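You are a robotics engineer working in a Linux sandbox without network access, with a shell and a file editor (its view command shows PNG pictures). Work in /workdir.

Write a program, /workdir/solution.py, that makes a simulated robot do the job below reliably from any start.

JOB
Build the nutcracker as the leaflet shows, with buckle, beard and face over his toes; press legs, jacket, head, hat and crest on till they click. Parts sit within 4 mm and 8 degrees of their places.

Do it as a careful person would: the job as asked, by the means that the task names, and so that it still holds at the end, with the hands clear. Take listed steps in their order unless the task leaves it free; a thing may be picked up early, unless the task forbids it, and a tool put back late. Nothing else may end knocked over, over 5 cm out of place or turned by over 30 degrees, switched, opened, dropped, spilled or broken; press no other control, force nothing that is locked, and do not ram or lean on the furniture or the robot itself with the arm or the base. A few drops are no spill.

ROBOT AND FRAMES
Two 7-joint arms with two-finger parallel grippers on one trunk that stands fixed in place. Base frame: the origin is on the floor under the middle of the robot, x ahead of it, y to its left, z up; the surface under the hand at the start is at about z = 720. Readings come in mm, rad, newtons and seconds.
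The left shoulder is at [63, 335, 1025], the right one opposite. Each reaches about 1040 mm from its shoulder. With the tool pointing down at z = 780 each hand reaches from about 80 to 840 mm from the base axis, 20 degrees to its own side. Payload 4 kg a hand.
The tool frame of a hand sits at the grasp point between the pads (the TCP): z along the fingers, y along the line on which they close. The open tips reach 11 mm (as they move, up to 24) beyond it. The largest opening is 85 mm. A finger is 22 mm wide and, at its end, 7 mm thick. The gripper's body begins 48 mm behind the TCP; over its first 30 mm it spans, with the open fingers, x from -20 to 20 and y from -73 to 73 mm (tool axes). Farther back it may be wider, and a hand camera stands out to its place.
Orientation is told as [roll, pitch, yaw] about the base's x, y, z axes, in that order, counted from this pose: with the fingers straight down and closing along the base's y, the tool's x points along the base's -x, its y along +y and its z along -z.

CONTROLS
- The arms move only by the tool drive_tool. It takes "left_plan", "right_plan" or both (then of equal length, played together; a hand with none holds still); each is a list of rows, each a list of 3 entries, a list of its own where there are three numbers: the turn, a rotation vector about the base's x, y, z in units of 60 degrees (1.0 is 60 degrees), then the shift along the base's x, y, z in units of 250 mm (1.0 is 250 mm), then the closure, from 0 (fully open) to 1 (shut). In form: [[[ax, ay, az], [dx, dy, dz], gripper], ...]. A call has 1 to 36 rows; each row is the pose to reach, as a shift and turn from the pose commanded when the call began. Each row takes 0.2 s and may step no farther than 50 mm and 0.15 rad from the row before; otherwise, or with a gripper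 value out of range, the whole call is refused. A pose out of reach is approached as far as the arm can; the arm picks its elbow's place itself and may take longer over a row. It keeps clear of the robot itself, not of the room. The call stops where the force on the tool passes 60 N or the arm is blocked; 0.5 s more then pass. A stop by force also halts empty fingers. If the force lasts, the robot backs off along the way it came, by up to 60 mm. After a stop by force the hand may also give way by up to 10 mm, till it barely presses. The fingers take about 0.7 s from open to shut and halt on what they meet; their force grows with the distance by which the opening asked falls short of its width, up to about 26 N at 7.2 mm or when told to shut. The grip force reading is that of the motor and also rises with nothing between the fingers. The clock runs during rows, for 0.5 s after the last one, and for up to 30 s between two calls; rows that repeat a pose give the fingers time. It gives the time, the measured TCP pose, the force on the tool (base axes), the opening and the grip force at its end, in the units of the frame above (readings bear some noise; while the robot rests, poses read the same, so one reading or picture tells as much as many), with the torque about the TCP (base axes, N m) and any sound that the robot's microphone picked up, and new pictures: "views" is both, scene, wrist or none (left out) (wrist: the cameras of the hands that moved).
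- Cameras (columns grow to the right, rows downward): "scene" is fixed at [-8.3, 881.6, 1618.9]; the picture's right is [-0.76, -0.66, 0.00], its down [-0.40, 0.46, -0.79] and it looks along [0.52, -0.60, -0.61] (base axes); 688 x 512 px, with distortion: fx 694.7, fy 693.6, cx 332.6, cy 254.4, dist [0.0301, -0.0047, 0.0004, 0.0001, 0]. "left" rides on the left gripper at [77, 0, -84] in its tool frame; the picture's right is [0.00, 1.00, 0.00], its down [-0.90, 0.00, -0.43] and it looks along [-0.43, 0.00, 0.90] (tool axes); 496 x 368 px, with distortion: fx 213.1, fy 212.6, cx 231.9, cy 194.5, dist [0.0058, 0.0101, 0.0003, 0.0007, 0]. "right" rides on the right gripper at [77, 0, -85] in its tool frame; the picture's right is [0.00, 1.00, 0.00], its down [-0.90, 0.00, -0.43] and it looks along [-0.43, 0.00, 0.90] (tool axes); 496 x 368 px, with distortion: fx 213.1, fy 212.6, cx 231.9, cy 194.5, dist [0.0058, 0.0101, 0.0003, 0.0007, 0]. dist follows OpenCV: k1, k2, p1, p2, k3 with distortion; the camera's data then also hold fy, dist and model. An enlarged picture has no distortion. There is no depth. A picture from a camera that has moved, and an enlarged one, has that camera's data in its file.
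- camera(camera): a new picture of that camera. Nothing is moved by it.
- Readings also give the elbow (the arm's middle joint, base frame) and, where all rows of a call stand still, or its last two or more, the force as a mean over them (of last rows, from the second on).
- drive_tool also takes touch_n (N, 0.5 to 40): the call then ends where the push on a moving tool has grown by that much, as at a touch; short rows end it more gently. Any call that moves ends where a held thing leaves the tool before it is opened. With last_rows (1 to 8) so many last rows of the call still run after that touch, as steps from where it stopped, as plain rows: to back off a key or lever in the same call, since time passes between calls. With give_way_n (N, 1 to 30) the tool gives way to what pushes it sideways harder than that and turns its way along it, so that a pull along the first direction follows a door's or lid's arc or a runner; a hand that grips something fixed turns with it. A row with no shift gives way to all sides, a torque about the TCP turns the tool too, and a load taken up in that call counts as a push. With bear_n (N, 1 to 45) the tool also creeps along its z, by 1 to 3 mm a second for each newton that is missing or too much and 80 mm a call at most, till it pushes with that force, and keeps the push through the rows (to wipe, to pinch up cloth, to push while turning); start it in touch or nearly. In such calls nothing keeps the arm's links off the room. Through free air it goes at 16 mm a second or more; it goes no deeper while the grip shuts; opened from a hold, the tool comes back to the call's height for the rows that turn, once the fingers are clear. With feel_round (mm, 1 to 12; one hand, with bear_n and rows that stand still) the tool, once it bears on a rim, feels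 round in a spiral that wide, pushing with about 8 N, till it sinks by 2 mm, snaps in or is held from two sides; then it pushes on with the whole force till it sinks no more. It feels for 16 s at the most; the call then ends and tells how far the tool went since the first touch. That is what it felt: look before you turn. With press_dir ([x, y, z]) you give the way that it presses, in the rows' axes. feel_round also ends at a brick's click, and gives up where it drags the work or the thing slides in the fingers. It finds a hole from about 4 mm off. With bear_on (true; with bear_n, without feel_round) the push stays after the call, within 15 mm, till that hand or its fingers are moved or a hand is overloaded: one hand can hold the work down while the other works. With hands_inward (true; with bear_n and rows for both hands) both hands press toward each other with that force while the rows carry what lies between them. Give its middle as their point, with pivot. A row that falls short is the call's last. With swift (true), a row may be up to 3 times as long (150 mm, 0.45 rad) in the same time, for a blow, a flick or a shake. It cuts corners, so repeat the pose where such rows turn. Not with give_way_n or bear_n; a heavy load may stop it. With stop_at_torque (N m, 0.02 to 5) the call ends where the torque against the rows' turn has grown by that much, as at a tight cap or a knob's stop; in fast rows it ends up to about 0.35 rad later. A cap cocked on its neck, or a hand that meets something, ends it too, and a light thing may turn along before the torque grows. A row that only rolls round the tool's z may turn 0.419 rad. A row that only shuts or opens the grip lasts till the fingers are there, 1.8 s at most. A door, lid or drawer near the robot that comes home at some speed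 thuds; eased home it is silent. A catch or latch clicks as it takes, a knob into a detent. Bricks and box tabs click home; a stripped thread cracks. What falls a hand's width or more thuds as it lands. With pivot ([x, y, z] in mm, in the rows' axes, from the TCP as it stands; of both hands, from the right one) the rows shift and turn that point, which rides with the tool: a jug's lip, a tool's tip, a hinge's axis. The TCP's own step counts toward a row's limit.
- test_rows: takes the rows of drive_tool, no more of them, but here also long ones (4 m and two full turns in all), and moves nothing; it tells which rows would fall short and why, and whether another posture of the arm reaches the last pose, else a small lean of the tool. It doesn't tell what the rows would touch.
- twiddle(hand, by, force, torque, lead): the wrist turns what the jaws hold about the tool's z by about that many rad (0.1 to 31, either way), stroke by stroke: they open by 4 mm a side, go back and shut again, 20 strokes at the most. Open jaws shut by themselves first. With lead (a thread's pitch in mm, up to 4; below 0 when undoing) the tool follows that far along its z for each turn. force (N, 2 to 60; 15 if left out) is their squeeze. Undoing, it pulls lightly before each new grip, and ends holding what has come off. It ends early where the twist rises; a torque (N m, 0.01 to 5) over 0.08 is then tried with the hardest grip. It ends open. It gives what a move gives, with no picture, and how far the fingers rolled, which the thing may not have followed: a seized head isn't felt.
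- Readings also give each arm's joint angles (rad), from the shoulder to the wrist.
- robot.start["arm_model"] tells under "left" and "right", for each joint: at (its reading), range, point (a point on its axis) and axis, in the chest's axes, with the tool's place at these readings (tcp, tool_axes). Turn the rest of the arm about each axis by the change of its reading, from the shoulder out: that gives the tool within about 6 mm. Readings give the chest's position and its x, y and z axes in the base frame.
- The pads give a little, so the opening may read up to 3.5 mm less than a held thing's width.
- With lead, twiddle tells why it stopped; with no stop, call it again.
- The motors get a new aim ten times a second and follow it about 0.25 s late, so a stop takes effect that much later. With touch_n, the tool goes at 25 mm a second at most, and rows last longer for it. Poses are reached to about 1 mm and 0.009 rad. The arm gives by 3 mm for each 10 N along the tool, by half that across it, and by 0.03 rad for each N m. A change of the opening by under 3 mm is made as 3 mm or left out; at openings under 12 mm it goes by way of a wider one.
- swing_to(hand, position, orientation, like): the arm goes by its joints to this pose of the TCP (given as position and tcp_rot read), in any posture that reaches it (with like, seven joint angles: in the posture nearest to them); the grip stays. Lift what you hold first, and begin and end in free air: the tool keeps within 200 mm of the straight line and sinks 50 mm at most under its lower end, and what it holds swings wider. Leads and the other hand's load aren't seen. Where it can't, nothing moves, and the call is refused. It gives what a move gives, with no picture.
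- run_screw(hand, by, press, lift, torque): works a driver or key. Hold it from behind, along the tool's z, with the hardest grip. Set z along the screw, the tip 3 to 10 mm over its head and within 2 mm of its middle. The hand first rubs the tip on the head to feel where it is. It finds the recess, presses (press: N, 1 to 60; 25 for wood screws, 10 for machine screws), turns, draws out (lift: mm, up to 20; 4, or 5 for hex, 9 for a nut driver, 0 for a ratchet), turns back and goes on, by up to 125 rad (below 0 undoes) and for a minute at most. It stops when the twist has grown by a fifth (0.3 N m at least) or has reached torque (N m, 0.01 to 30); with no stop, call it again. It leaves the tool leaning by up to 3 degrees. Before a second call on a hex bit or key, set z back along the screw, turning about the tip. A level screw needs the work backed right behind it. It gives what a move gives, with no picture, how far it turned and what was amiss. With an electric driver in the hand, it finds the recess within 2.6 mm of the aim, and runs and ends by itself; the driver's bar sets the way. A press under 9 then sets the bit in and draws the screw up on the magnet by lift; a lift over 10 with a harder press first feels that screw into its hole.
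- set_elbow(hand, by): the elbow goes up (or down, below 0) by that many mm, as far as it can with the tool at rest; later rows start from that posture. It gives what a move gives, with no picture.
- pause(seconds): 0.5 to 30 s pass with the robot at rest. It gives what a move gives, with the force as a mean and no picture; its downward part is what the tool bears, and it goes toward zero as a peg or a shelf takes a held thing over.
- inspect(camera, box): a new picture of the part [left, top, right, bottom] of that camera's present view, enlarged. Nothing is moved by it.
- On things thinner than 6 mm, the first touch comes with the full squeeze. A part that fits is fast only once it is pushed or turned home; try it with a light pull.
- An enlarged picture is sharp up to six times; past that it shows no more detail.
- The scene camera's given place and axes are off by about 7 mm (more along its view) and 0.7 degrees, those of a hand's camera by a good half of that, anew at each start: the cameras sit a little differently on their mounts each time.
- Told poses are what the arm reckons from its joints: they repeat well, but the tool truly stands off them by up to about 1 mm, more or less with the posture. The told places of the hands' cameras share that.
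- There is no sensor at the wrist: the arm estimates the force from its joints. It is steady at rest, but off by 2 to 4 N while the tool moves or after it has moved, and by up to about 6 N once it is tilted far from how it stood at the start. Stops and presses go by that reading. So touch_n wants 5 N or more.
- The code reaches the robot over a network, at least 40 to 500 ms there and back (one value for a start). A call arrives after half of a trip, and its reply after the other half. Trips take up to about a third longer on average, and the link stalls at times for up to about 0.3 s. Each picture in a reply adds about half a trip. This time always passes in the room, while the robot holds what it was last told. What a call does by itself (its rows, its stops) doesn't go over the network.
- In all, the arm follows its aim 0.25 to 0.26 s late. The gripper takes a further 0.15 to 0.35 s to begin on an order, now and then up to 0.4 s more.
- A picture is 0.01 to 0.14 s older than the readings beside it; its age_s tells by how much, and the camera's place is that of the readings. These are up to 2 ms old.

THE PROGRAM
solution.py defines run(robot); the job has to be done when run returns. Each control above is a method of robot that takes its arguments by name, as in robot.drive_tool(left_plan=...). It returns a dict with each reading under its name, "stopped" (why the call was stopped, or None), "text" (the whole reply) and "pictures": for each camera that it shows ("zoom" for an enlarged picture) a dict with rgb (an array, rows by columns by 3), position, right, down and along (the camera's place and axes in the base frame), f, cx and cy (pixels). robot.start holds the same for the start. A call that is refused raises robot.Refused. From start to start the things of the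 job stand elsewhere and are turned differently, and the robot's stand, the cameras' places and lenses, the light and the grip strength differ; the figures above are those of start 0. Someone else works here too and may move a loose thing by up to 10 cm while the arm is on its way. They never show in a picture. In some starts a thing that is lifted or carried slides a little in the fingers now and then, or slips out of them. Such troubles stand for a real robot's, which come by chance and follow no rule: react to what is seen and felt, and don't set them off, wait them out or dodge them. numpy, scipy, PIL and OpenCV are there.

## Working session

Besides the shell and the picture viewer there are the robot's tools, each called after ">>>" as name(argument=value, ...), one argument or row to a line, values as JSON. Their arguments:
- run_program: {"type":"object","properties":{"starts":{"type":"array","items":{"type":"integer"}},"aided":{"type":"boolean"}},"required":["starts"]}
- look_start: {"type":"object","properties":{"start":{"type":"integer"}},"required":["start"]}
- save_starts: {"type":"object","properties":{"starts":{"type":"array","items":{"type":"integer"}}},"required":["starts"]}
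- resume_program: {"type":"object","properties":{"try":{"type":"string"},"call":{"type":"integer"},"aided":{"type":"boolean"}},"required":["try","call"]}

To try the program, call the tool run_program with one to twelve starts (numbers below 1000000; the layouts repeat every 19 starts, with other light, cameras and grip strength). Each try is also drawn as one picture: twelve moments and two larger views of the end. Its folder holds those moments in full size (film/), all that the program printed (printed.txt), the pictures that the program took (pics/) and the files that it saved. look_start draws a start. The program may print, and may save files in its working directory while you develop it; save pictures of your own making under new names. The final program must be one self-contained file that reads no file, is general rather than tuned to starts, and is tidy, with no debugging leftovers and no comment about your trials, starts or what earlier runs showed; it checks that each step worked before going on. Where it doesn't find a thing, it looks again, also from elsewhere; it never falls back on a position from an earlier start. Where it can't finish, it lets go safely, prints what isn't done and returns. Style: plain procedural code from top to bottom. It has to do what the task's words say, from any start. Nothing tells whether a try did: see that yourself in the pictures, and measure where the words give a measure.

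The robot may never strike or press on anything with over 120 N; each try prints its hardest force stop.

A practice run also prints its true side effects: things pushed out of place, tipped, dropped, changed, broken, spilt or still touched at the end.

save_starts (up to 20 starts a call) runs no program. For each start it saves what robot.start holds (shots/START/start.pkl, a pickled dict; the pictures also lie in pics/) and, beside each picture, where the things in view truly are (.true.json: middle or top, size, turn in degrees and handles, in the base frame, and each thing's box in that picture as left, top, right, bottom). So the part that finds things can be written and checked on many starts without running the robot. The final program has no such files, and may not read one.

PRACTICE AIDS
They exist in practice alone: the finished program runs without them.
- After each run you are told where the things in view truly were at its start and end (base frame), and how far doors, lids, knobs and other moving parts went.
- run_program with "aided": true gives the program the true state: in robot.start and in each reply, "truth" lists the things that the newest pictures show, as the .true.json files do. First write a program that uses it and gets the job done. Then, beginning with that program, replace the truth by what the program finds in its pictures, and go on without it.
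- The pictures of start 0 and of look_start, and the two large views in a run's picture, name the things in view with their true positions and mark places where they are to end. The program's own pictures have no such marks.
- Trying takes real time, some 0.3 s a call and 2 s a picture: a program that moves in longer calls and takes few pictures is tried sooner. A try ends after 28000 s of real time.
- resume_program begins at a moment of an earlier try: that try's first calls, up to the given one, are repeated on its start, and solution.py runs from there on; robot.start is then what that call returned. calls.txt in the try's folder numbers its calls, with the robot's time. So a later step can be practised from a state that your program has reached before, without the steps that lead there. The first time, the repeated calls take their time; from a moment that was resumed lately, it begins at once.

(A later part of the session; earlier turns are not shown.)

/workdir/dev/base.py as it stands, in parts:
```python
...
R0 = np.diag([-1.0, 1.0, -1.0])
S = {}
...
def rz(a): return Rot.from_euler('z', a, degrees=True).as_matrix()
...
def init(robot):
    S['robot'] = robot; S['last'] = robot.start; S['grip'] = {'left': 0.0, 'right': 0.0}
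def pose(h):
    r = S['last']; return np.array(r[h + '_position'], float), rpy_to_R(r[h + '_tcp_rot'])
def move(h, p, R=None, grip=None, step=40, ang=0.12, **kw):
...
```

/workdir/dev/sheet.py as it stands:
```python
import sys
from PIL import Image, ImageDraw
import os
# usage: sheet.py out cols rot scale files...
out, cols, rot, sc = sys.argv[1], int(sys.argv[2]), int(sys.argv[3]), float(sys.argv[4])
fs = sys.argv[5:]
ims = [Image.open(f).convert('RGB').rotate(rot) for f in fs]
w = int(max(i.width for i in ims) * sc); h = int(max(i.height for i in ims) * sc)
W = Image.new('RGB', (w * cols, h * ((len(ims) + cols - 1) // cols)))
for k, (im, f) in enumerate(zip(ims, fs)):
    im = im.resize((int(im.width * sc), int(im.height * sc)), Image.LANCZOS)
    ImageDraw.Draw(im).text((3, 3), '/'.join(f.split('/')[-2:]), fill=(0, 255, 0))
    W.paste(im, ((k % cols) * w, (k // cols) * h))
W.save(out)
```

View /tmp/a.png

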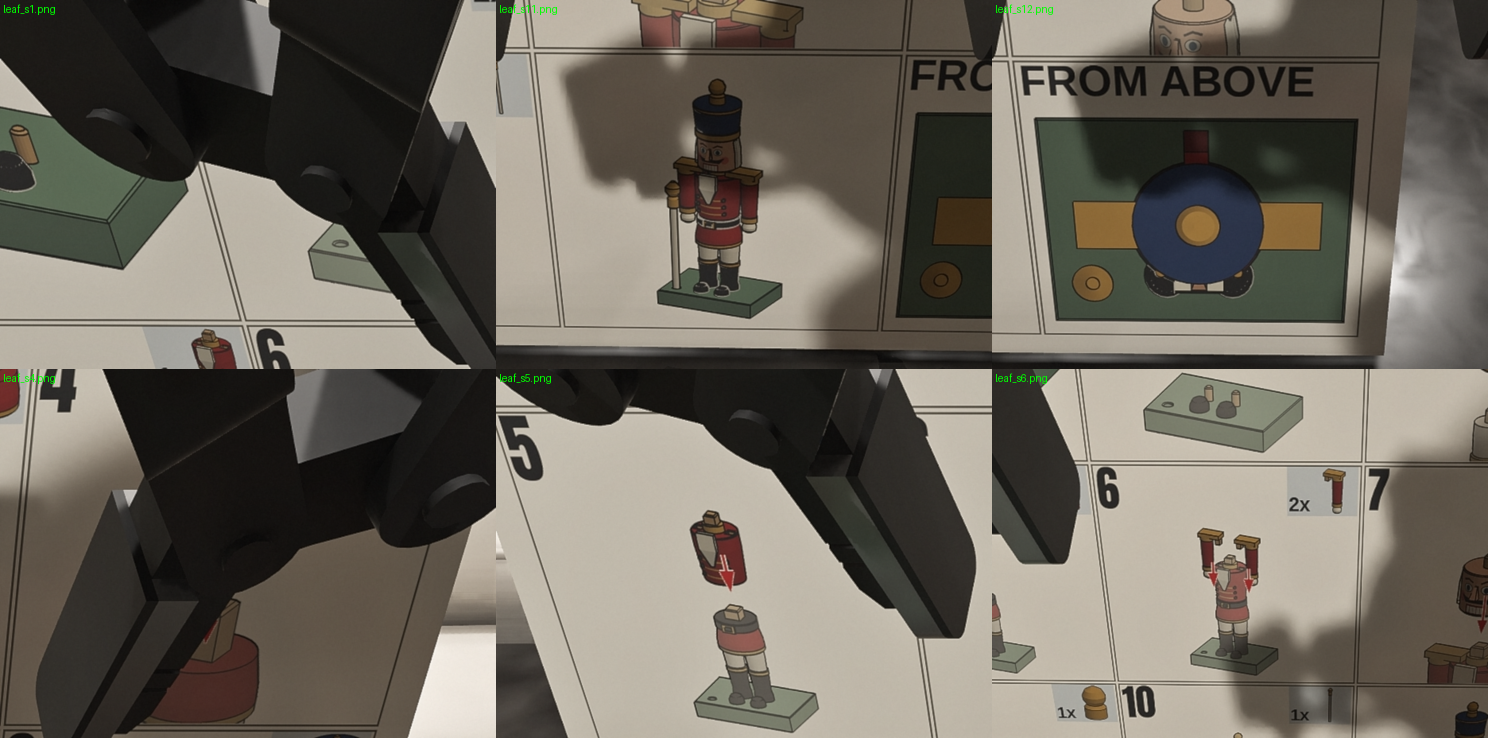

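View /tmp/b.png

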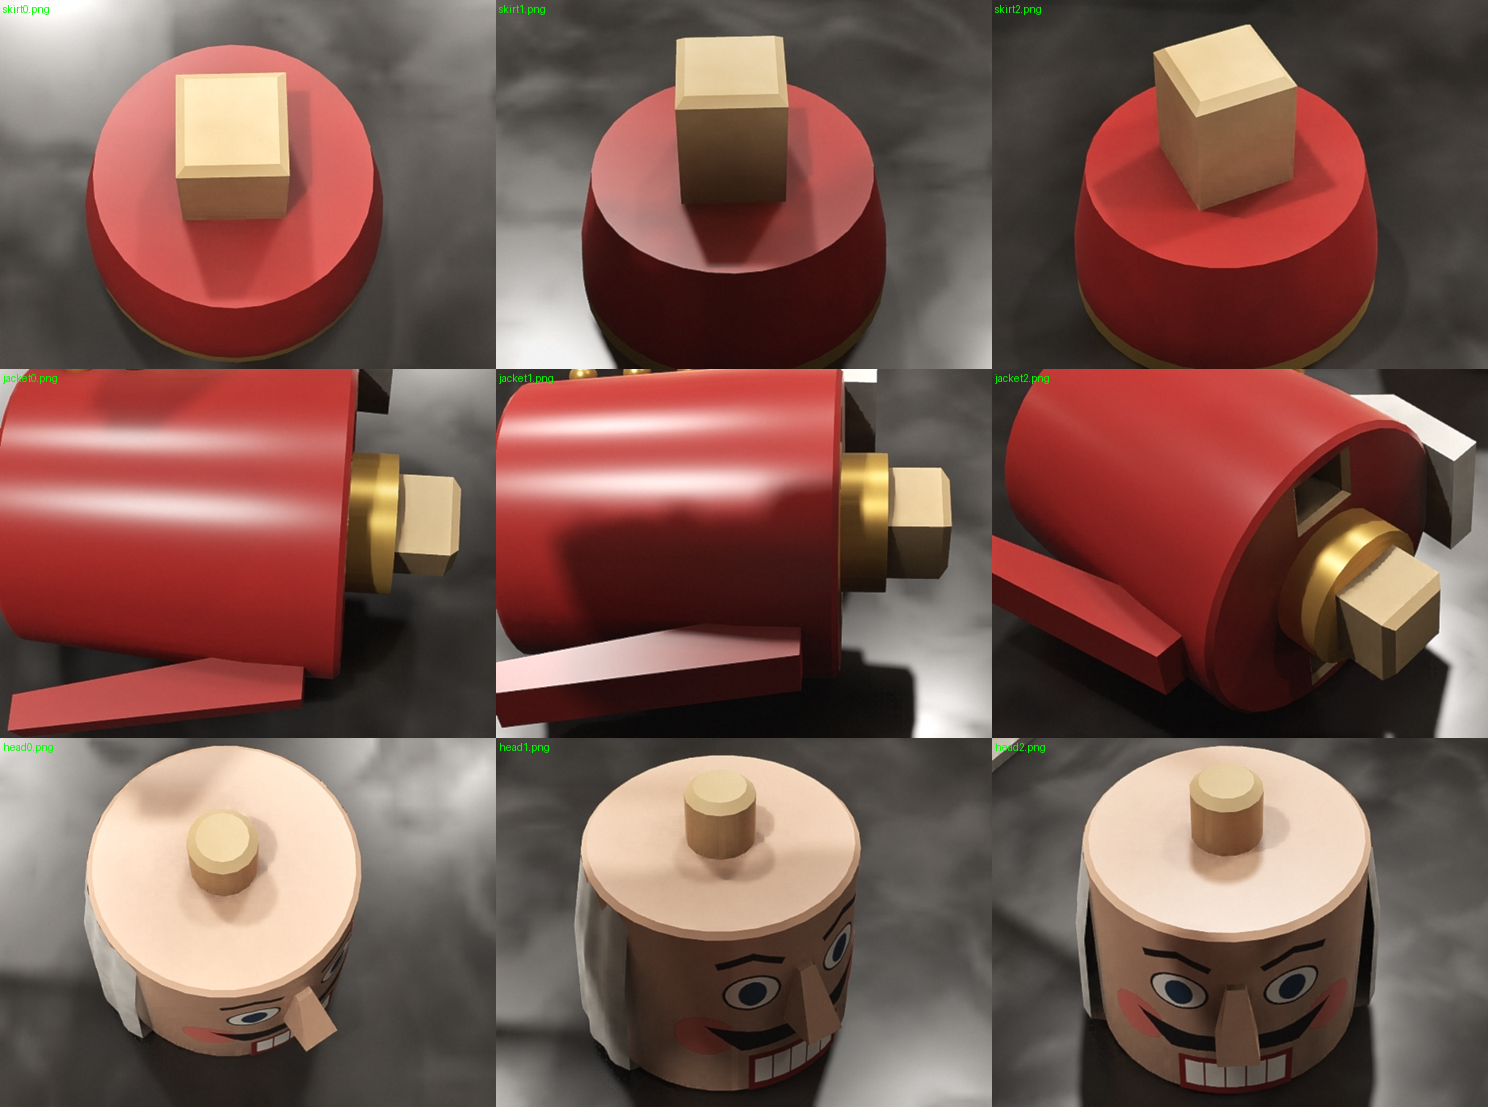

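View /tmp/c.png

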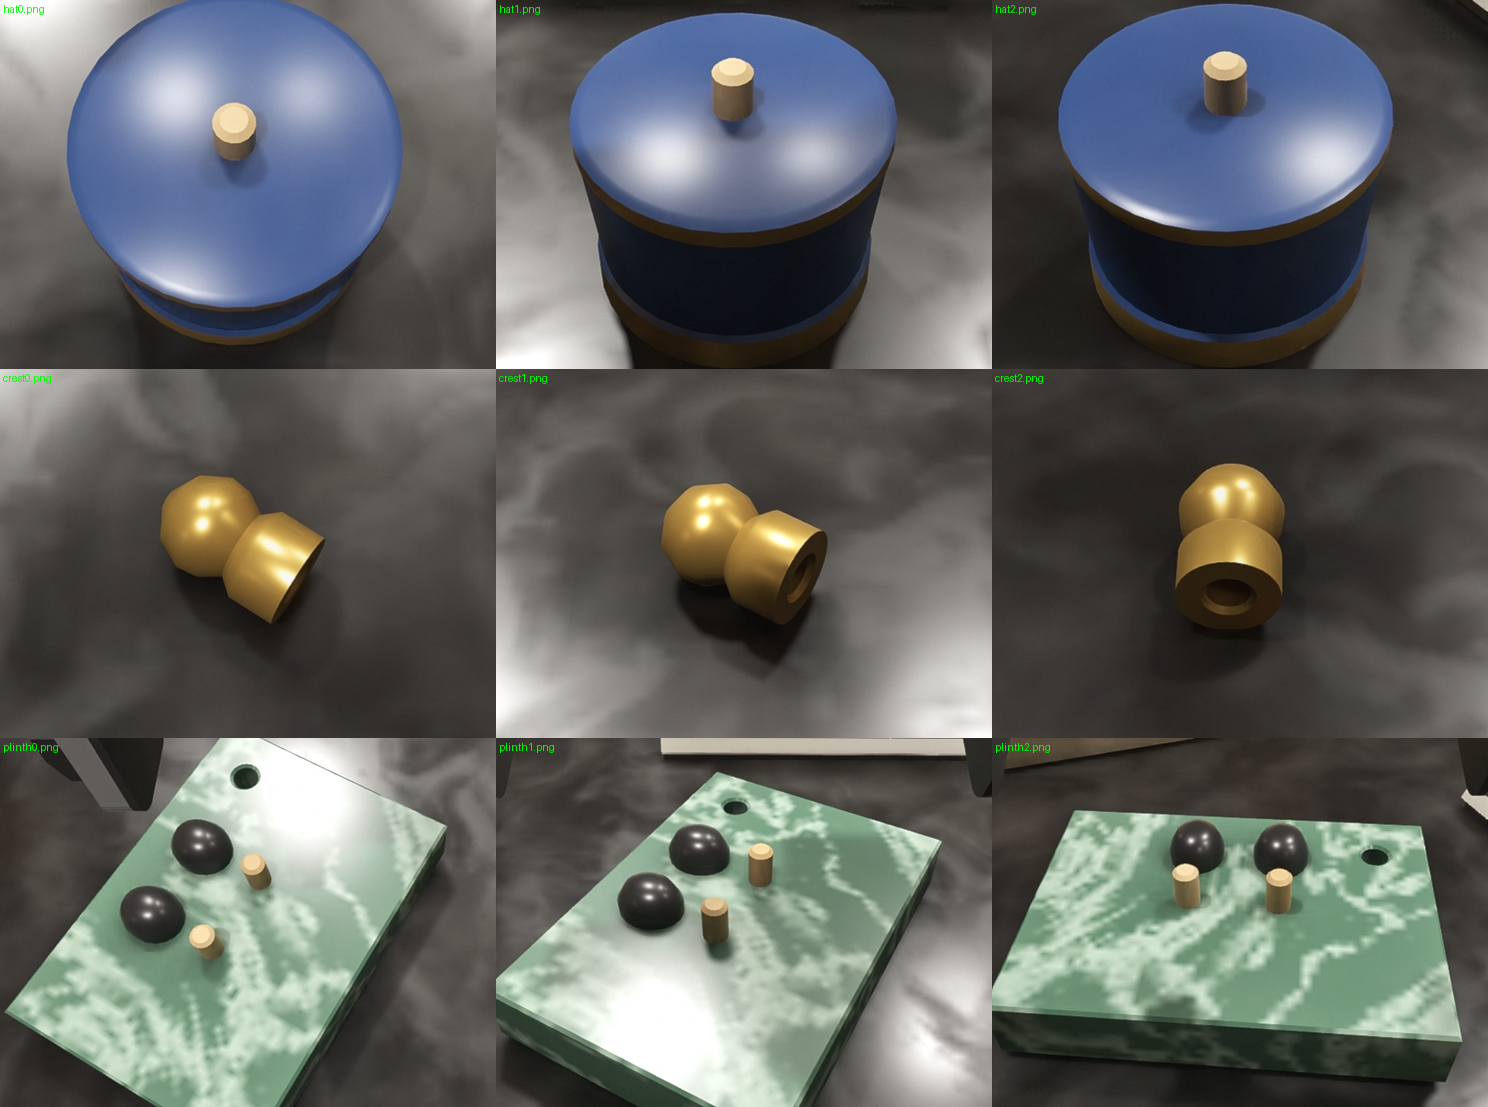

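View /tmp/d.png

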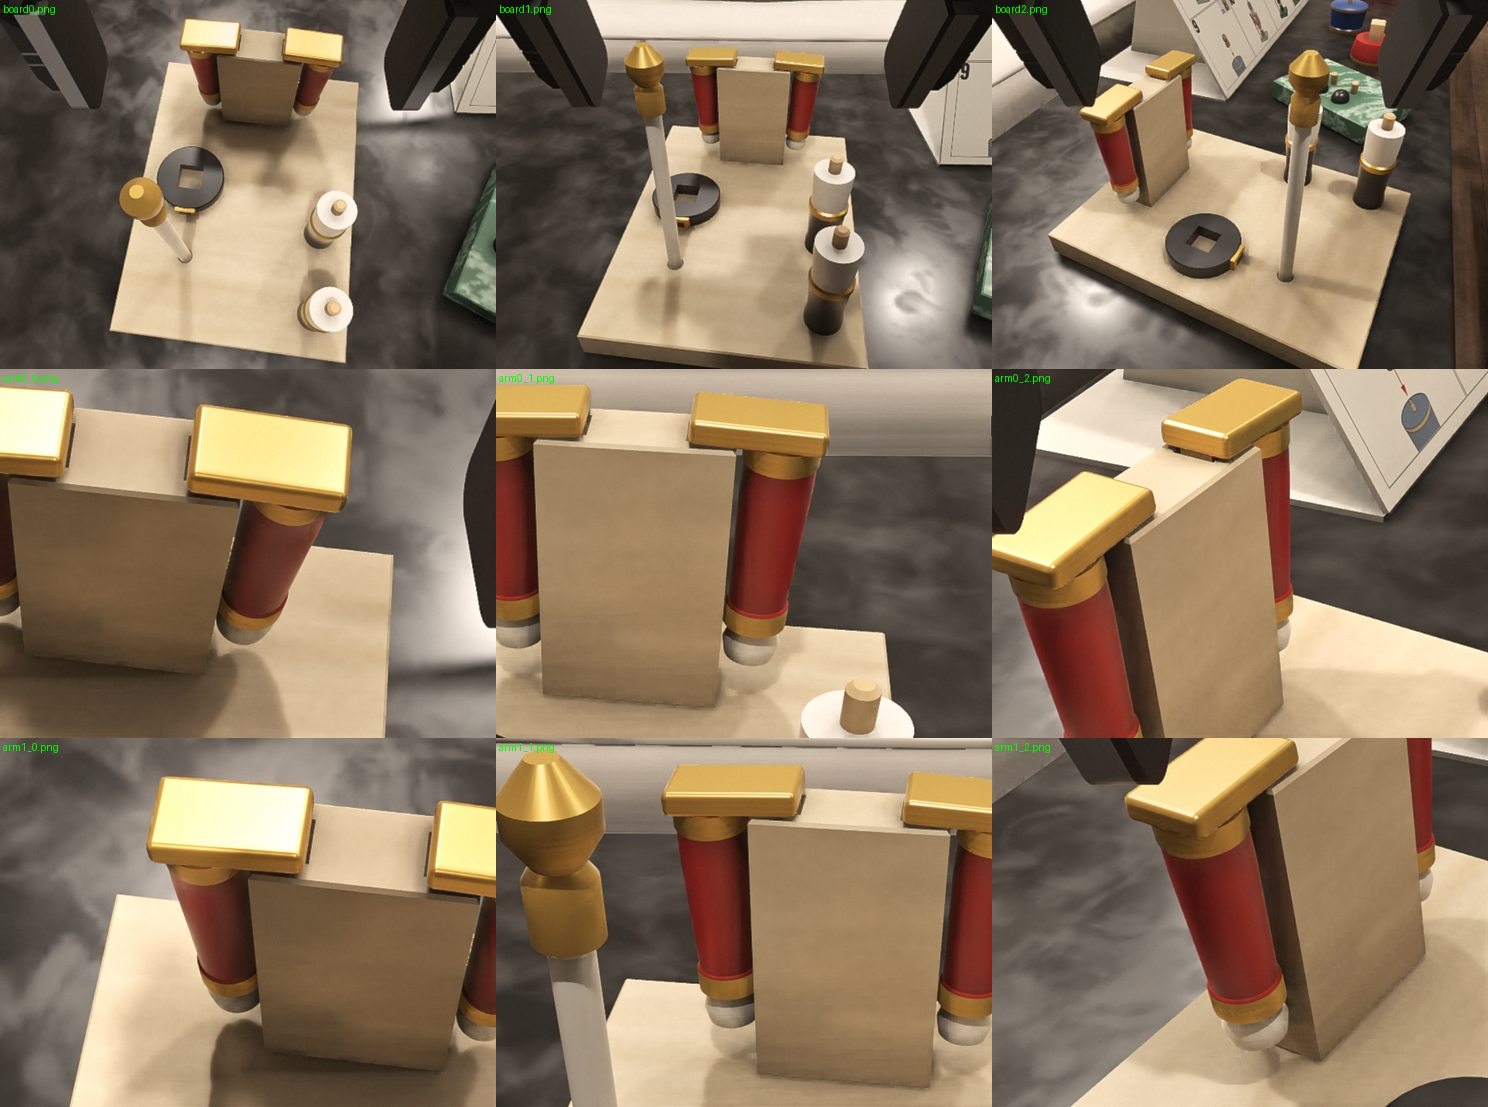

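View /tmp/e.png

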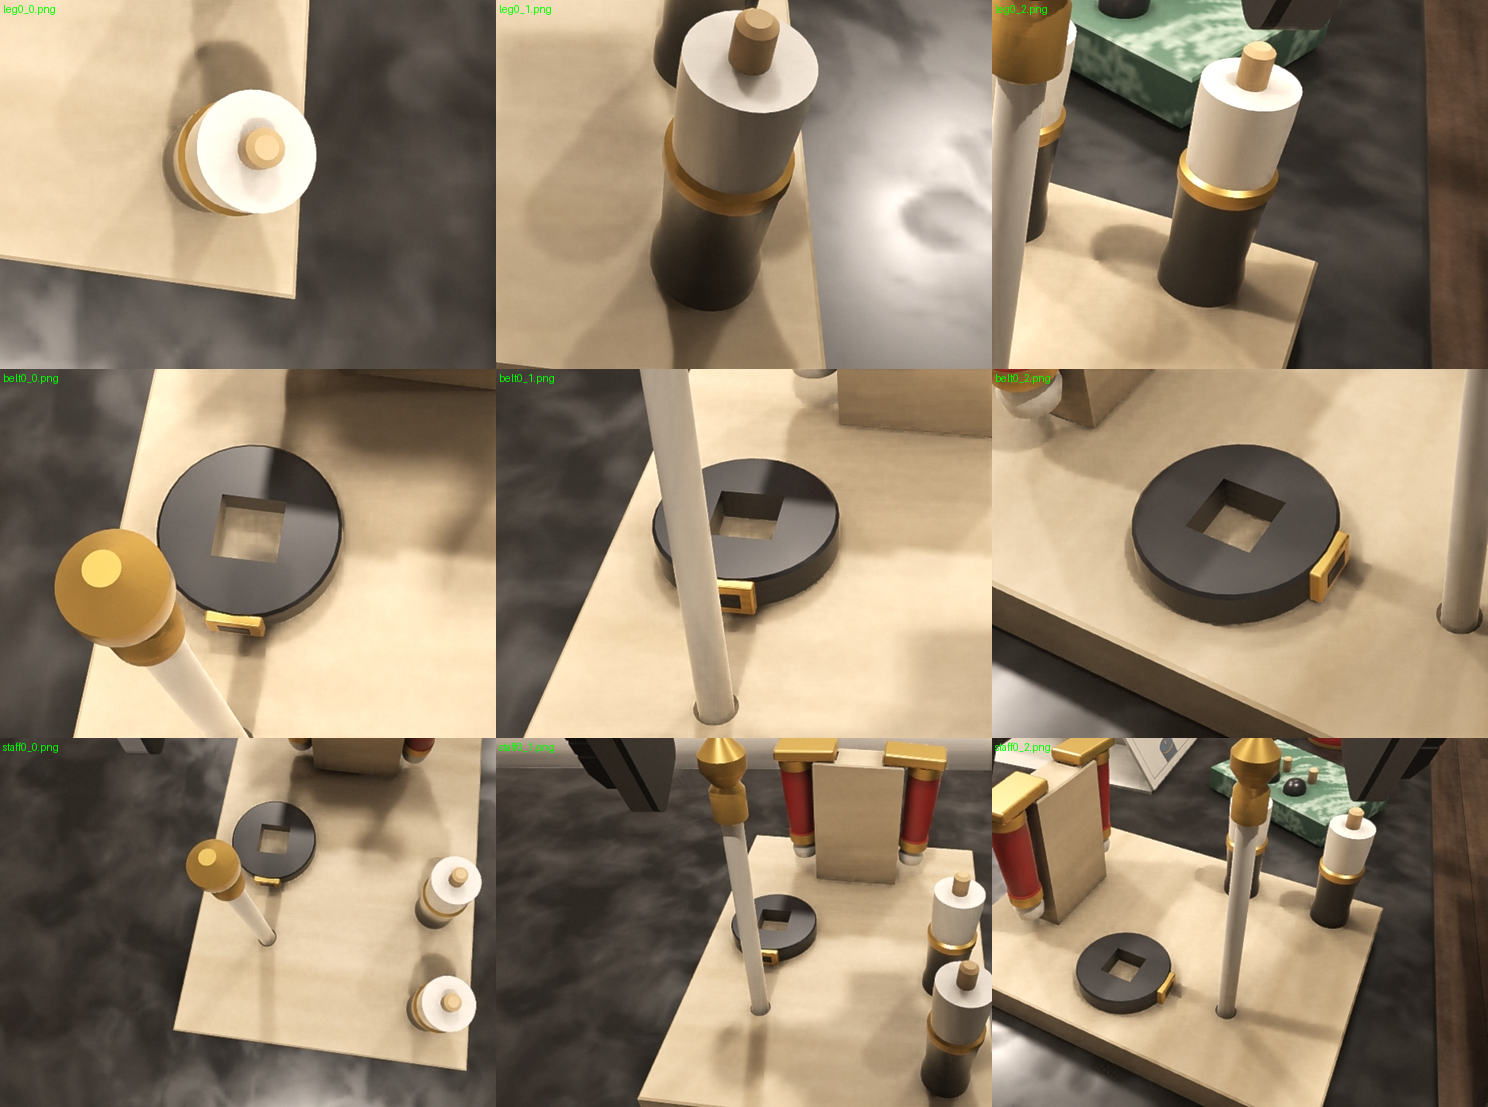

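```bash
cd /workdir; cat dev/base.py > solution.py; cat >> solution.py <<'EOF'
def find(name):
    return [t for t in S['robot'].start['truth'] if t['name'] == name]
def rows_for(h, p, R, n=1):
    p0, Ra = pose(h)
    d = np.array(p, float) - p0; w = Rot.from_matrix(R @ Ra.T).as_rotvec()
    return [[list(w * k / n / np.radians(60)), list(d * k / n / 250), S['grip'][h]] for k in range(1, n + 1)]
def run(robot):
    init(robot)
    move('left', [450, 500, 1000], R0)
    for p in ([906, -220, 750], [640, 218, 1000], [700, -100, 800]):
        r = robot.test_rows(right_plan=rows_for('right', p, R0, 4)); print({k: v for k, v in r.items()})
    r = robot.test_rows(right_plan=[[[0, 0, k * 0.5], [0, 0, 0], 0] for k in range(1, 9)]); print(r['text'])
    move('right', [600, -200, 950], R0)
    for yaw in (20, 40, 60, 80, 100, 120, 60, 0, -60, -120, -180, -240, -300, -330, -360):
        r = move('right', [600, -200, 950], rz(yaw) @ R0)
        print(yaw, r['time'], r['right_position'], r['right_tcp_rot'], r['right_joint angles'], r['right_elbow'], r['right_force'], r.get("right joints allow a turn about the tool's z of"))
    print(r['text'])
    for yaw in (-20, -40, -60, -80, -100, 0, 60, 120, 180):
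        r = move('left', [600, 300, 1000], rz(yaw) @ R0)
        print(yaw, r['time'], r['left_position'], r['left_tcp_rot'], r['left_joint angles'], r['left_elbow'], r['left_force'], r.get("left joints allow a turn about the tool's z of"))
EOF
```

```text
(no output)
```

>>> run_program(
  starts=[3],
)

```text
start 3: the program ran to its end; ended at 53 s after 30 calls; force stops 0; side effects: none; picture: runs/004_start3/film.png
truly, at the start (base frame, mm): nutcracker plinth middle [640.0, 36.0, 738.0], turned 61.0 degrees; coat skirt middle [643.0, -105.0, 746.0], turned 15.0 degrees; buckled belt middle [733.0, 363.0, 746.0], turned -96.0 degrees; sleeved arm middle [796.0, 279.0, 795.0], turned -96.0 degrees; sleeved arm middle [803.0, 342.0, 795.0], turned 84.0 degrees; parade staff middle [674.0, 364.0, 810.0], turned -96.0 degrees; booted leg middle [634.0, 268.0, 780.0], turned -96.0 degrees; booted leg middle [693.0, 261.0, 780.0], turned -96.0 degrees; braided jacket middle [577.0, -205.0, 758.0], turned -90.0 degrees; painted head middle [669.0, -366.0, 746.0], turned -129.0 degrees; tall hat middle [778.0, -337.0, 744.0], turned -108.0 degrees; hat crest middle [608.0, -292.0, 729.0], turned -170.0 degrees; nutcracker parts board middle [725.0, 318.0, 775.0], turned -96.0 degrees
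truly, at the end (base frame, mm): nutcracker plinth middle [640.0, 36.0, 738.0], turned 61.0 degrees; coat skirt middle [643.0, -105.0, 746.0], turned 15.0 degrees; buckled belt middle [733.0, 363.0, 746.0], turned -96.0 degrees; sleeved arm middle [796.0, 279.0, 795.0], turned -96.0 degrees; sleeved arm middle [803.0, 342.0, 795.0], turned 84.0 degrees; parade staff middle [674.0, 364.0, 810.0], turned -96.0 degrees; booted leg middle [634.0, 268.0, 780.0], turned -96.0 degrees; booted leg middle [693.0, 261.0, 780.0], turned -96.0 degrees; braided jacket middle [577.0, -205.0, 758.0], turned -90.0 degrees; painted head middle [669.0, -366.0, 746.0], turned -129.0 degrees; tall hat middle [778.0, -337.0, 744.0], turned -108.0 degrees; hat crest middle [608.0, -292.0, 729.0], turned -170.0 degrees; nutcracker parts board middle [725.0, 318.0, 775.0], turned -96.0 degrees; nutcracker leaflet middle [833.0, -38.0, 853.0], turned -91.0 degrees
-199.9, 949.2] [0.0, -0.002, 0.525] [0.023, 0.698, -0.41, 1.222, 0.272, 1.274, -3.04] [328.0, -330.0, 1349.0] [-0.8, -1.2, 0.9] [0.698, -6.283]
-360 34.2 [599.4, -200.0, 950.4] [0.002, 0.005, 0.0] [0.581, 0.717, 0.681, 1.246, -0.443, 1.33, -3.06] [297.0, -182.0, 1338.9] [-0.2, -1.1, 2.1] [0.175, -6.283]
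time: 34.2
left_position: [449.6, 499.8, 999.8]
left_tcp_rot: [0.0, 0.0, 0.0]
left_force: [-0.4, -0.8, 0.9]
left_moment: [0.11, 0.02, -0.04]
left_finger_gap: 85.1
left_grip_force: 0.0
left_joint angles: [-1.124, 0.557, -1.129, 1.6, 0.517, 1.316, 3.061]
left_elbow: [146.0, 529.9, 1385.2]
right_position: [599.4, -200.0, 950.4]
right_tcp_rot: [0.002, 0.005, 0.0]
right_force: [-0.2, -1.1, 2.1]
right_moment: [0.16, -0.15, 0.06]
right_finger_gap: 85.1
right_grip_force: 0.1
right_joint angles: [0.581, 0.717, 0.681, 1.246, -0.443, 1.33, -3.06]
right_elbow: [297.0, -182.0, 1338.9]
right joints allow a turn about the tool's z of: [0.175, -6.283]
chest position: [-0.0, -0.1, 1024.9]
chest axes: [[1.0, 0.0, 0.0], [0.0, 1.0, 0.0], [0.0, 0.0, 1.0]]
-20 37.2 [599.5, 300.9, 1000.8] [0.002, -0.002, -0.347] [-0.44, 0.827, -1.131, 1.171, 0.73, 1.543, 2.944] [333.0, 468.0, 1314.1] [-0.7, -0.8, 0.6] [0.175, -6.283]
-40 39.5 [600.4, 298.7, 1000.4] [-0.002, 0.0, -0.7] [-0.469, 1.127, -1.724, 1.162, 1.206, 1.871, 3.058] [391.0, 512.0, 1210.9] [-2.2, 0.2, 1.9] [0.0, -6.283]
-60 40.9 [598.8, 298.5, 998.8] [0.004, -0.002, -0.775] [-0.424, 1.264, -1.974, 1.18, 1.419, 2.049, 3.061] [417.9, 508.0, 1158.2] [-1.3, -0.7, 2.0] [0.0, -6.283]
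-80 41.9 [598.3, 297.3, 998.9] [0.004, -0.002, -0.775] [-0.424, 1.264, -1.974, 1.182, 1.419, 2.047, 3.058] [417.8, 506.9, 1157.9] [-1.4, -0.7, 2.0] [0.0, -6.283]
-100 42.9 [597.6, 298.0, 997.8] [0.004, -0.002, -0.783] [-0.428, 1.265, -1.974, 1.189, 1.417, 2.047, 3.065] [417.7, 508.2, 1157.1] [-1.3, -1.4, 2.3] [0.0, -6.283]
0 45.0 [599.8, 300.3, 1000.1] [0.003, -0.002, 0.002] [-0.482, 1.045, -1.578, 1.169, 1.087, 1.773, 2.402] [374.0, 508.2, 1241.0] [-2.3, 0.2, 0.7] [0.698, -6.109]
60 47.6 [600.2, 298.8, 1000.7] [-0.001, -0.005, 1.044] [-0.476, 0.958, -1.41, 1.168, 0.951, 1.676, 1.424] [358.0, 496.1, 1271.9] [-0.6, -0.6, 0.9] [1.745, -5.061]
120 50.1 [599.6, 300.5, 1000.4] [0.0, 0.003, 2.097] [-0.457, 0.859, -1.201, 1.171, 0.782, 1.569, 0.468] [338.0, 477.1, 1304.0] [-0.4, 0.0, 1.2] [2.793, -4.014]
180 52.7 [600.5, 300.4, 1000.1] [0.0, 0.002, -3.14] [-0.396, 0.771, -0.977, 1.169, 0.62, 1.491, -0.478] [324.2, 449.1, 1330.0] [-1.2, 1.0, 3.0] [3.84, -2.967]
```

```bash
cd /workdir; cut -c1-700 runs/004_start3/printed.txt | head -34
```

```text
{'stopped': None, 'text': 'right hand would fall short: row 3, 4 (row 3: joint 4 at its end (1 is at the shoulder); short by 20.0 mm and 0.0 rad; no clear posture reaches the last pose from here)', 'right hand would fall short': 'row 3, 4 (row 3: joint 4 at its end (1 is at the shoulder); short by 20.0 mm and 0.0 rad; no clear posture reaches the last pose from here)', 'pictures': {}}
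{'stopped': None, 'text': 'right hand would fall short: row 3, 4 (row 3: joint 4 at its end (1 is at the shoulder); short by 37.0 mm and 0.0 rad; no clear posture reaches the last pose from here)', 'right hand would fall short': 'row 3, 4 (row 3: joint 4 at its end (1 is at the shoulder); short by 37.0 mm and 0.0 rad; no clear posture reaches the last pose from here)', 'pictures': {}}
{'stopped': None, 'text': 'every row is in reach', 'every row is in reach': '', 'pictures': {}}
right hand would fall short: row 3, 4, 5, 6, 7, 8 (row 3: joint 6, 7 at its end (1 is at the shoulder); short by 2.0 mm and 0.14 rad; another posture of the arm reaches the last pose)
20 8.0 [600.2, -200.3, 949.2] [0.002, -0.002, 0.351] [-0.082, 0.742, -0.632, 1.218, 0.424, 1.309, 2.964] [339.9, -360.2, 1337.1] [-1.2, -1.1, 1.1] [6.283, -0.349]
40 9.6 [599.6, -200.7, 950.9] [-0.002, 0.002, 0.696] [-0.255, 0.927, -1.159, 1.206, 0.829, 1.489, 3.06] [380.0, -423.0, 1282.0] [-0.7, -1.6, -0.5] [6.283, 0.0]
60 11.3 [599.0, -199.6, 949.0] [0.0, -0.002, 0.955] [-0.229, 1.384, -2.014, 1.216, 1.539, 2.047, 3.061] [458.2, -438.0, 1108.0] [-1.5, -1.2, 0.6] [6.283, 0.0]
80 12.3 [598.1, -199.1, 949.2] [-0.001, -0.002, 0.955] [-0.229, 1.382, -2.012, 1.22, 1.538, 2.046, 3.056] [458.1, -438.1, 1109.0] [-0.9, 0.4, 0.7] [6.283, 0.0]
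100 13.3 [597.2, -198.7, 949.2] [-0.002, -0.002, 0.963] [-0.23, 1.382, -2.012, 1.223, 1.536, 2.046, 3.063] [458.1, -438.1, 1109.0] [-0.2, 0.8, -0.1] [6.283, 0.0]
120 14.2 [596.7, -198.3, 949.2] [-0.007, -0.002, 0.971] [-0.23, 1.382, -2.011, 1.23, 1.538, 2.044, 3.061] [458.1, -438.1, 1109.0] [-0.4, -1.0, 0.3] [6.283, 0.0]
60 15.2 [595.8, -198.4, 948.3] [-0.005, -0.002, 0.969] [-0.232, 1.384, -2.011, 1.236, 1.534, 2.042, 3.06] [458.1, -439.0, 1109.0] [-0.7, -0.4, 0.7] [6.283, 0.0]
0 17.8 [599.7, -200.1, 950.0] [0.0, -0.003, 0.003] [-0.297, 1.164, -1.62, 1.213, 1.204, 1.749, 2.187] [424.0, -454.0, 1197.0] [-0.6, -0.1, 0.7] [6.283, -0.873]
-60 20.4 [600.4, -200.4, 950.0] [-0.007, 0.0, -1.049] [-0.291, 1.103, -1.499, 1.196, 1.107, 1.682, 1.182] [414.0, -448.0, 1220.0] [-1.3, -0.5, 0.0] [5.411, -1.92]
-120 22.9 [599.9, -199.7, 950.1] [0.002, -0.005, -2.091] [-0.281, 1.011, -1.33, 1.203, 0.969, 1.58, 0.197] [396.9, -438.0, 1253.9] [-0.8, -0.1, -1.7] [4.363, -2.967]
-180 25.5 [599.4, -199.4, 949.8] [0.004, 0.003, -3.14] [-0.25, 0.916, -1.138, 1.213, 0.813, 1.473, -0.773] [378.1, -420.1, 1286.0] [-1.1, -0.8, 0.1] [3.316, -4.014]
-240 28.1 [600.1, -200.0, 951.0] [-0.002, 0.004, 2.095] [-0.197, 0.836, -0.942, 1.213, 0.66, 1.396, -1.728] [361.1, -399.0, 1311.1] [-1.5, -1.3, -0.5] [2.269, -5.061]
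-300 30.6 [600.2, -200.7, 949.7] [0.0, -0.004, 1.044] [-0.112, 0.759, -0.698, 1.216, 0.473, 1.323, -2.658] [344.0, -369.1, 1333.0] [-1.5, -1.6, 0.3] [1.222, -6.109]
-330 32.4 [600.4, -199.9, 949.2] [0.0, -0.002, 0.525] [0.023, 0.698, -0.41, 1.222, 0.272, 1.274, -3.04] [328.0, -330.0, 1349.0] [-0.8, -1.2, 0.9] [0.698, -6.283]
-360 34.2 [599.4, -200.0, 950.4] [0.002, 0.005, 0.0] [0.581, 0.717, 0.681, 1.246, -0.443, 1.33, -3.06] [297.0, -182.0, 1338.9] [-0.2, -1.1, 2.1] [0.175, -6.283]
time: 34.2
left_position: [449.6, 499.8, 999.8]
left_tcp_rot: [0.0, 0.0, 0.0]
left_force: [-0.4, -0.8, 0.9]
left_moment: [0.11, 0.02, -0.04]
left_finger_gap: 85.1
left_grip_force: 0.0
left_joint angles: [-1.124, 0.557, -1.129, 1.6, 0.517, 1.316, 3.061]
left_elbow: [146.0, 529.9, 1385.2]
right_position: [599.4, -200.0, 950.4]
right_tcp_rot: [0.002, 0.005, 0.0]
right_force: [-0.2, -1.1, 2.1]
right_moment: [0.16, -0.15, 0.06]
right_finger_gap: 85.1
right_grip_force: 0.1
```

```bash
cd /workdir; cat > dev/base.py <<'EOF'
import numpy as np, cv2, pickle
from scipy.spatial.transform import Rotation as Rot
R0 = np.diag([-1.0, 1.0, -1.0])
S = {}
SHOULDER = {'left': np.array([61, 333, 1025.]), 'right': np.array([61, -333, 1025.])}
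def unit(v): return v / np.linalg.norm(v)
def rpy_to_R(rpy): return Rot.from_euler('xyz', rpy).as_matrix() @ R0
def R_to_rpy(R): return Rot.from_matrix(R @ R0.T).as_euler('xyz')
def rz(a): return Rot.from_euler('z', a, degrees=True).as_matrix()
def ry(a): return Rot.from_euler('y', a, degrees=True).as_matrix()
def rx(a): return Rot.from_euler('x', a, degrees=True).as_matrix()
def wrap(a): return (a + np.pi) % (2 * np.pi) - np.pi
def init(robot):
    S['robot'] = robot; S['last'] = robot.start
    S['grip'] = {h: 0.0 if robot.start[h + '_finger_gap'] > 84 else 1.0 for h in SHOULDER}
def pose(h):
    r = S['last']; return np.array(r[h + '_position'], float), rpy_to_R(r[h + '_tcp_rot'])
def posture(h, p, R):
    w = p - 309.5 * R[:, 2]; d = w - SHOULDER[h]; L = np.linalg.norm(d); d = d / L
    a = min((420.8 ** 2 - 314.4 ** 2 + L * L) / (2 * L), 420)
    e = SHOULDER[h] + a * d + np.sqrt(420.8 ** 2 - a * a) * unit(np.array([0, 0, 1.]) - d[2] * d)
    f = unit(w - e); ax = np.cross(f, R[:, 2])
    return L, np.arccos(f @ R[:, 2]), wrap(np.arctan2(-np.cross(ax, R[:, 1]) @ R[:, 2], ax @ R[:, 1]) + np.pi)
def path(h, p, R, step, ang):
    p0, Ra = pose(h); p = np.array(p, float)
    c = np.cross(Ra[:, 2], R[:, 2]); s = np.linalg.norm(c)
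    sw = c / s * np.arctan2(s, Ra[:, 2] @ R[:, 2]) if s > 1e-9 else c
    tw = Rot.from_matrix((Rot.from_rotvec(sw).as_matrix() @ Ra).T @ R).as_rotvec()[2]
    u = S['last'][h + '_joint angles'][6] * (1 if h == 'right' else -1)
    best = None
    for t in (tw, tw - 2 * np.pi, tw + 2 * np.pi):
        n = int(max(1, np.ceil(np.linalg.norm(p - p0) / step), np.ceil(np.hypot(np.linalg.norm(sw), t) / ang)))
        P = [(p0 + (p - p0) * k / n, Rot.from_rotvec(sw * k / n).as_matrix() @ Ra @ Rot.from_rotvec([0, 0, t * k / n]).as_matrix()) for k in range(n + 1)]
        us = np.unwrap([u] + [posture(h, *q)[2] for q in P])
        cost = max(abs(us[-1]) - 3.3, 0) * 100 + abs(t)
        if best is None or cost < best[0]: best = cost, P
    return best[1]
def move(h, p, R=None, grip=None, step=40, ang=0.13, hold=0, **kw):
    if R is None: R = pose(h)[1]
    if grip is not None: S['grip'][h] = grip
    P = path(h, p, R, step, ang)
    P += [P[-1]] * hold
    while len(P) > 1:
        pa, Ra = P[0]; part = P[1:23]; P = P[len(part):]
        rows = [[list(Rot.from_matrix(Rk @ Ra.T).as_rotvec() / np.radians(60)), list((pk - pa) / 250), S['grip'][h]] for pk, Rk in part]
        r = S['robot'].drive_tool(**{h + '_plan': rows}, **kw); S['last'] = r
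        if r['stopped']: print('stopped:', r['stopped']); break
    return r
def shift(h, d, **kw): return move(h, pose(h)[0] + d, **kw)
def fingers(h, gap):
    S['grip'][h] = float(np.clip(1 - gap / 85, 0, 1))
    r = S['robot'].drive_tool(**{h + '_plan': [[[0, 0, 0], [0, 0, 0], S['grip'][h]]]}); S['last'] = r
    return r
def extra(r):
    return [l for l in r['text'].split('\n') if not l.startswith(('left_', 'right_', 'chest', 'time', 'left joints', 'right joints'))]
def show(h, tag):
    r = S['last']
    print(tag, r['time'], r[h + '_position'], r[h + '_tcp_rot'], 'F', r[h + '_force'], 'gap', r[h + '_finger_gap'], r[h + '_grip_force'], extra(r))
def project(c, P):
    d = np.asarray(P, float) - c['position']
    z = d @ c['along']
    return np.stack([c['cx'] + c['f'] * (d @ c['right']) / z, c['cy'] + c.get('fy', c['f']) * (d @ c['down']) / z], -1)
def cam_pose(target, dist, az, el, flip=False):
    """tool pose whose camera looks at target from azimuth az (direction of view) and elevation el"""
    R = rz(az) @ ry(-(90 - el - 25.5)) @ R0
    along = unit(R @ np.array([-0.43, 0, 0.90]))
    if flip: R = Rot.from_rotvec(along * np.pi).as_matrix() @ R
    return np.array(target) - along * dist - R @ np.array([77, 0, -84.5]), R
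def zoom(h, P, k=6, name=None):
    p, R = pose(h); c0 = S['robot'].start['pictures'].get(h) or dict(f=213, cx=240, cy=190)
    c = dict(position=p + R @ np.array([77, 0, -84.5]), right=R @ np.array([0, 1., 0]), down=R @ np.array([-0.902, 0, -0.431]), along=R @ np.array([-0.431, 0, 0.902]),
             f=c0['f'], cx=c0['cx'], cy=c0['cy'])
    u, v = project(c, P); w, hh = 496 / k / 2, 368 / k / 2
    u = np.clip(u, w, 496 - w); v = np.clip(v, hh, 368 - hh)
    r = S['robot'].inspect(camera=h, box=[int(u - w), int(v - hh), int(u + w), int(v + hh)])
    z = r['pictures']['zoom']
    if name:
        cv2.imwrite(name + '.png', z['rgb'][..., ::-1]); pickle.dump((z, r.get('truth'), {k: v for k, v in S['last'].items() if k not in ('pictures', 'truth')}), open(name + '.pkl', 'wb'))
    return z
def find(name):
    return [t for t in S['robot'].start['truth'] if t['name'] == name]
EOF
cat dev/base.py > solution.py; cat >> solution.py <<'EOF'
def display(h, key, pick, R, gap, mid):
    o = 'left' if h == 'right' else 'right'; sg = 1 if h == 'right' else -1
    up = np.array([pick[0], pick[1], 900.])
    move(h, up, R); fingers(h, gap)
    move(h, pick, R, step=20); show(h, key + ' down')
    fingers(h, 0); show(h, 'grip')
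    move(h, up, R, step=20); show(h, 'up')
    zoom(h, pose(h)[0], 2.5, key + '_own')
    C = np.array([520, -60 * sg, 1000.])
    move(h, C + [0, 0, mid], rz(-90 * sg) @ R0)
    move(o, *cam_pose(C, 220, -90 * sg, 10))
    zoom(o, C, 3.2, key + '_side0')
    move(h, C + [0, 0, mid], rz(180) @ R0)
    zoom(o, C, 3.2, key + '_side1')
    Rh = rx(70 * sg) @ rz(180) @ R0
    move(h, C - Rh[:, 2] * mid, Rh)
    zoom(o, C, 4.5, key + '_under'); show(h, 'shown')
    move(h, C + [0, 0, mid], rz(180) @ R0)
    move(o, [450, 400 * sg, 1050], rz(-20) @ R0)
    move(h, up, R); move(h, pick, R, step=20); fingers(h, gap); move(h, up, R)
def run(robot):
    init(robot)
    move('left', [450, 400, 1050], rz(-20) @ R0)
    t = find('coat skirt')[0]; display('right', 'skirt', np.array(t['centre'][:2] + [749.]), rz(t['yaw'] - 90) @ R0, 85, 3)
    t = find('braided jacket')[0]; display('right', 'jacket', np.array(t['centre'][:2] + [770.]) + rz(t['yaw']) @ [0, -4, 0], rz(t['yaw'] - 90) @ R0, 85, 12)
    t = find('painted head')[0]; display('right', 'head', np.array(t['centre'][:2] + [752.]) + rz(t['yaw']) @ [0, 2, 0], rz(t['yaw'] - 90) @ R0, 85, 6)
    t = find('tall hat')[0]; display('right', 'hat', np.array(t['centre'][:2] + [752.]), rz(-60) @ R0, 85, 8)
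    move('right', [450, -400, 1050], rz(-20) @ R0)
    t = find('booted leg')[0]; display('left', 'leg', np.array(t['centre'][:2] + [808.]), rz(t['yaw'] + 90 - 20) @ R0, 50, 28)
    t = find('sleeved arm')[0]; display('left', 'arm', np.array(t['centre'][:2] + [840.]) + rz(t['yaw']) @ [8, 0, 0], rz(t['yaw']) @ R0, 50, 45)
    t = find('buckled belt')[0]; display('left', 'belt', np.array(t['centre'][:2] + [764.]), rz(t['yaw'] + 90) @ R0, 75, 18)
EOF
```

```text
(no output)
```

>>> run_program(
  starts=[3],
  aided=true,
)

```text
start 3: the program ran to its end; ended at 328 s after 142 calls; force stops 0; side effects: none; picture: runs/005_start3/film.png
truly, at the start (base frame, mm): nutcracker plinth middle [640.0, 36.0, 738.0], turned 61.0 degrees; coat skirt middle [643.0, -105.0, 746.0], turned 15.0 degrees; buckled belt middle [733.0, 363.0, 746.0], turned -96.0 degrees; sleeved arm middle [796.0, 279.0, 795.0], turned -96.0 degrees; sleeved arm middle [803.0, 342.0, 795.0], turned 84.0 degrees; parade staff middle [674.0, 364.0, 810.0], turned -96.0 degrees; booted leg middle [634.0, 268.0, 780.0], turned -96.0 degrees; booted leg middle [693.0, 261.0, 780.0], turned -96.0 degrees; braided jacket middle [577.0, -205.0, 758.0], turned -90.0 degrees; painted head middle [669.0, -366.0, 746.0], turned -129.0 degrees; tall hat middle [778.0, -337.0, 744.0], turned -108.0 degrees; hat crest middle [608.0, -292.0, 729.0], turned -170.0 degrees; nutcracker parts board middle [725.0, 318.0, 775.0], turned -96.0 degrees
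truly, at the end (base frame, mm): nutcracker plinth middle [640.0, 36.0, 738.0], turned 61.0 degrees; coat skirt middle [642.0, -106.0, 746.0], turned 15.0 degrees; buckled belt middle [734.0, 362.0, 746.0], turned -96.0 degrees; sleeved arm middle [796.0, 279.0, 795.0], turned -96.0 degrees; sleeved arm middle [803.0, 342.0, 795.0], turned 84.0 degrees; parade staff middle [677.0, 365.0, 811.0], turned -87.0 degrees; booted leg middle [634.0, 268.0, 780.0], turned -97.0 degrees; booted leg middle [693.0, 261.0, 780.0], turned -96.0 degrees; braided jacket middle [576.0, -205.0, 758.0], turned -90.0 degrees; painted head middle [668.0, -367.0, 747.0], turned -129.0 degrees; tall hat middle [778.0, -337.0, 744.0], turned -108.0 degrees; hat crest middle [608.0, -292.0, 729.0], turned -170.0 degrees; nutcracker parts board middle [725.0, 318.0, 775.0], turned -96.0 degrees; nutcracker leaflet middle [833.0, -38.0, 853.0], turned -91.0 degrees
2.7, -206.1, 770.1] [-0.002, 0.002, 3.141] F [-2.4, -0.2, 0.3] gap 85.1 0.0 []
grip 61.1 [572.7, -205.8, 770.3] [0.007, -0.002, 3.141] F [-1.4, -1.2, 1.0] gap 55.7 33.4 []
up 63.3 [572.3, -204.5, 899.5] [-0.002, 0.003, 3.141] F [-1.5, 0.3, -0.1] gap 55.7 33.5 []
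shown 77.2 [519.9, -72.0, 1004.0] [-1.222, -0.007, -3.138] F [-0.1, 3.4, 1.9] gap 55.7 33.4 []
head down 97.7 [671.1, -367.1, 752.9] [0.0, 0.0, 2.463] F [-1.2, -1.1, 1.5] gap 85.1 0.0 []
grip 99.8 [671.0, -367.1, 752.7] [0.0, -0.002, 2.463] F [-1.2, -1.2, 1.8] gap 48.0 33.2 []
up 102.2 [670.4, -367.7, 900.0] [0.002, -0.002, 2.463] F [-0.5, -0.6, -0.8] gap 48.0 33.8 []
shown 117.5 [520.1, -65.4, 1001.9] [-1.216, 0.005, -3.138] F [1.7, 2.0, 2.6] gap 48.0 33.8 []
hat down 142.0 [778.3, -336.4, 751.7] [-0.005, 0.0, -1.049] F [-0.9, 0.1, 2.4] gap 85.1 0.1 []
grip 144.1 [778.0, -336.3, 751.5] [-0.005, 0.0, -1.049] F [-1.8, -1.3, 2.3] gap 55.2 34.1 []
up 148.2 [775.6, -337.2, 899.7] [0.008, -0.01, -1.049] F [-0.4, -1.5, -1.5] gap 55.2 33.7 []
shown 162.1 [520.1, -68.1, 1003.0] [-1.223, -0.001, 3.138] F [0.8, 1.9, 3.0] gap 55.2 33.7 []
leg down 189.1 [634.2, 268.3, 807.7] [0.002, 0.0, -0.452] F [-1.0, 0.2, 0.7] gap 50.4 0.1 []
grip 190.7 [634.0, 268.2, 808.1] [0.002, 0.0, -0.452] F [-1.0, 0.2, 0.9] gap 24.3 34.2 []
up 192.4 [634.2, 267.6, 899.8] [0.002, 0.0, -0.452] F [0.2, -1.1, 1.1] gap 24.3 33.8 []
shown 216.8 [520.0, 86.3, 1010.3] [1.22, -0.002, -3.134] F [-1.5, -0.6, 1.5] gap 24.3 33.9 []
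arm down 239.9 [777.7, 271.0, 876.6] [0.01, 0.003, -1.566] F [-1.6, 1.2, 0.9] gap 50.4 0.2 ['left hand out of reach, approached as far as the arm can: row 2 (row 2: joint 4 at its end (1 is at the shoulder); short by 9.0 mm and 0.017 rad)']
grip 241.4 [777.7, 271.0, 876.8] [0.01, 0.003, -1.566] F [-1.7, 1.1, 0.9] gap 0.0 25.5 []
up 242.7 [777.6, 271.1, 878.9] [0.012, 0.003, -1.574] F [-1.1, 1.0, 1.3] gap 0.0 24.8 ['left hand out of reach, approached as far as the arm can: row 1 (row 1: joint 4 at its end (1 is at the shoulder); short by 13.0 mm and 0.052 rad)']
shown 260.8 [520.2, 103.4, 1015.6] [1.218, 0.009, 3.142] F [-1.8, -0.4, 2.8] gap 0.0 25.6 []
belt down 284.0 [733.6, 362.6, 765.1] [0.002, -0.002, -0.102] F [-1.2, 0.7, 1.6] gap 75.2 0.2 []
grip 286.1 [732.9, 362.7, 764.4] [0.007, -0.002, -0.103] F [-2.0, 0.3, 0.6] gap 52.5 33.6 []
up 288.3 [732.9, 363.7, 900.0] [0.0, 0.003, -0.101] F [-0.6, -0.4, -0.1] gap 52.5 33.4 []
shown 308.6 [520.4, 77.7, 1006.4] [1.22, -0.003, 3.14] F [-1.9, 0.3, 1.2] gap 52.5 33.5 []
```

```bash
cd /workdir/runs/005_start3; head -8 printed.txt; python3 ../../dev/sheet.py /tmp/a.png 4 180 1 {skirt,jacket,head}_{own,side0,side1,under}.png;  python3 ../../dev/sheet.py /tmp/b.png 4 180 1 {hat,leg,belt}_{own,side0,side1,under}.png
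```

```text
skirt down 17.8 [642.5, -105.1, 748.8] [0.003, 0.0, -1.314] F [-1.1, -0.6, 1.0] gap 85.1 0.0 []
grip 19.8 [642.6, -105.2, 749.3] [0.003, 0.0, -1.314] F [-1.6, -0.3, 0.5] gap 57.3 33.3 []
up 22.2 [643.4, -105.1, 899.6] [0.0, -0.005, -1.306] F [-1.1, -1.2, -1.2] gap 57.3 33.7 []
shown 34.9 [520.4, -62.8, 1001.3] [-1.225, 0.002, 3.14] F [1.3, 2.0, 2.2] gap 57.3 33.7 []
jacket down 59.0 [572.7, -206.1, 770.1] [-0.002, 0.002, 3.141] F [-2.4, -0.2, 0.3] gap 85.1 0.0 []
grip 61.1 [572.7, -205.8, 770.3] [0.007, -0.002, 3.141] F [-1.4, -1.2, 1.0] gap 55.7 33.4 []
up 63.3 [572.3, -204.5, 899.5] [-0.002, 0.003, 3.141] F [-1.5, 0.3, -0.1] gap 55.7 33.5 []
shown 77.2 [519.9, -72.0, 1004.0] [-1.222, -0.007, -3.138] F [-0.1, 3.4, 1.9] gap 55.7 33.4 []
```

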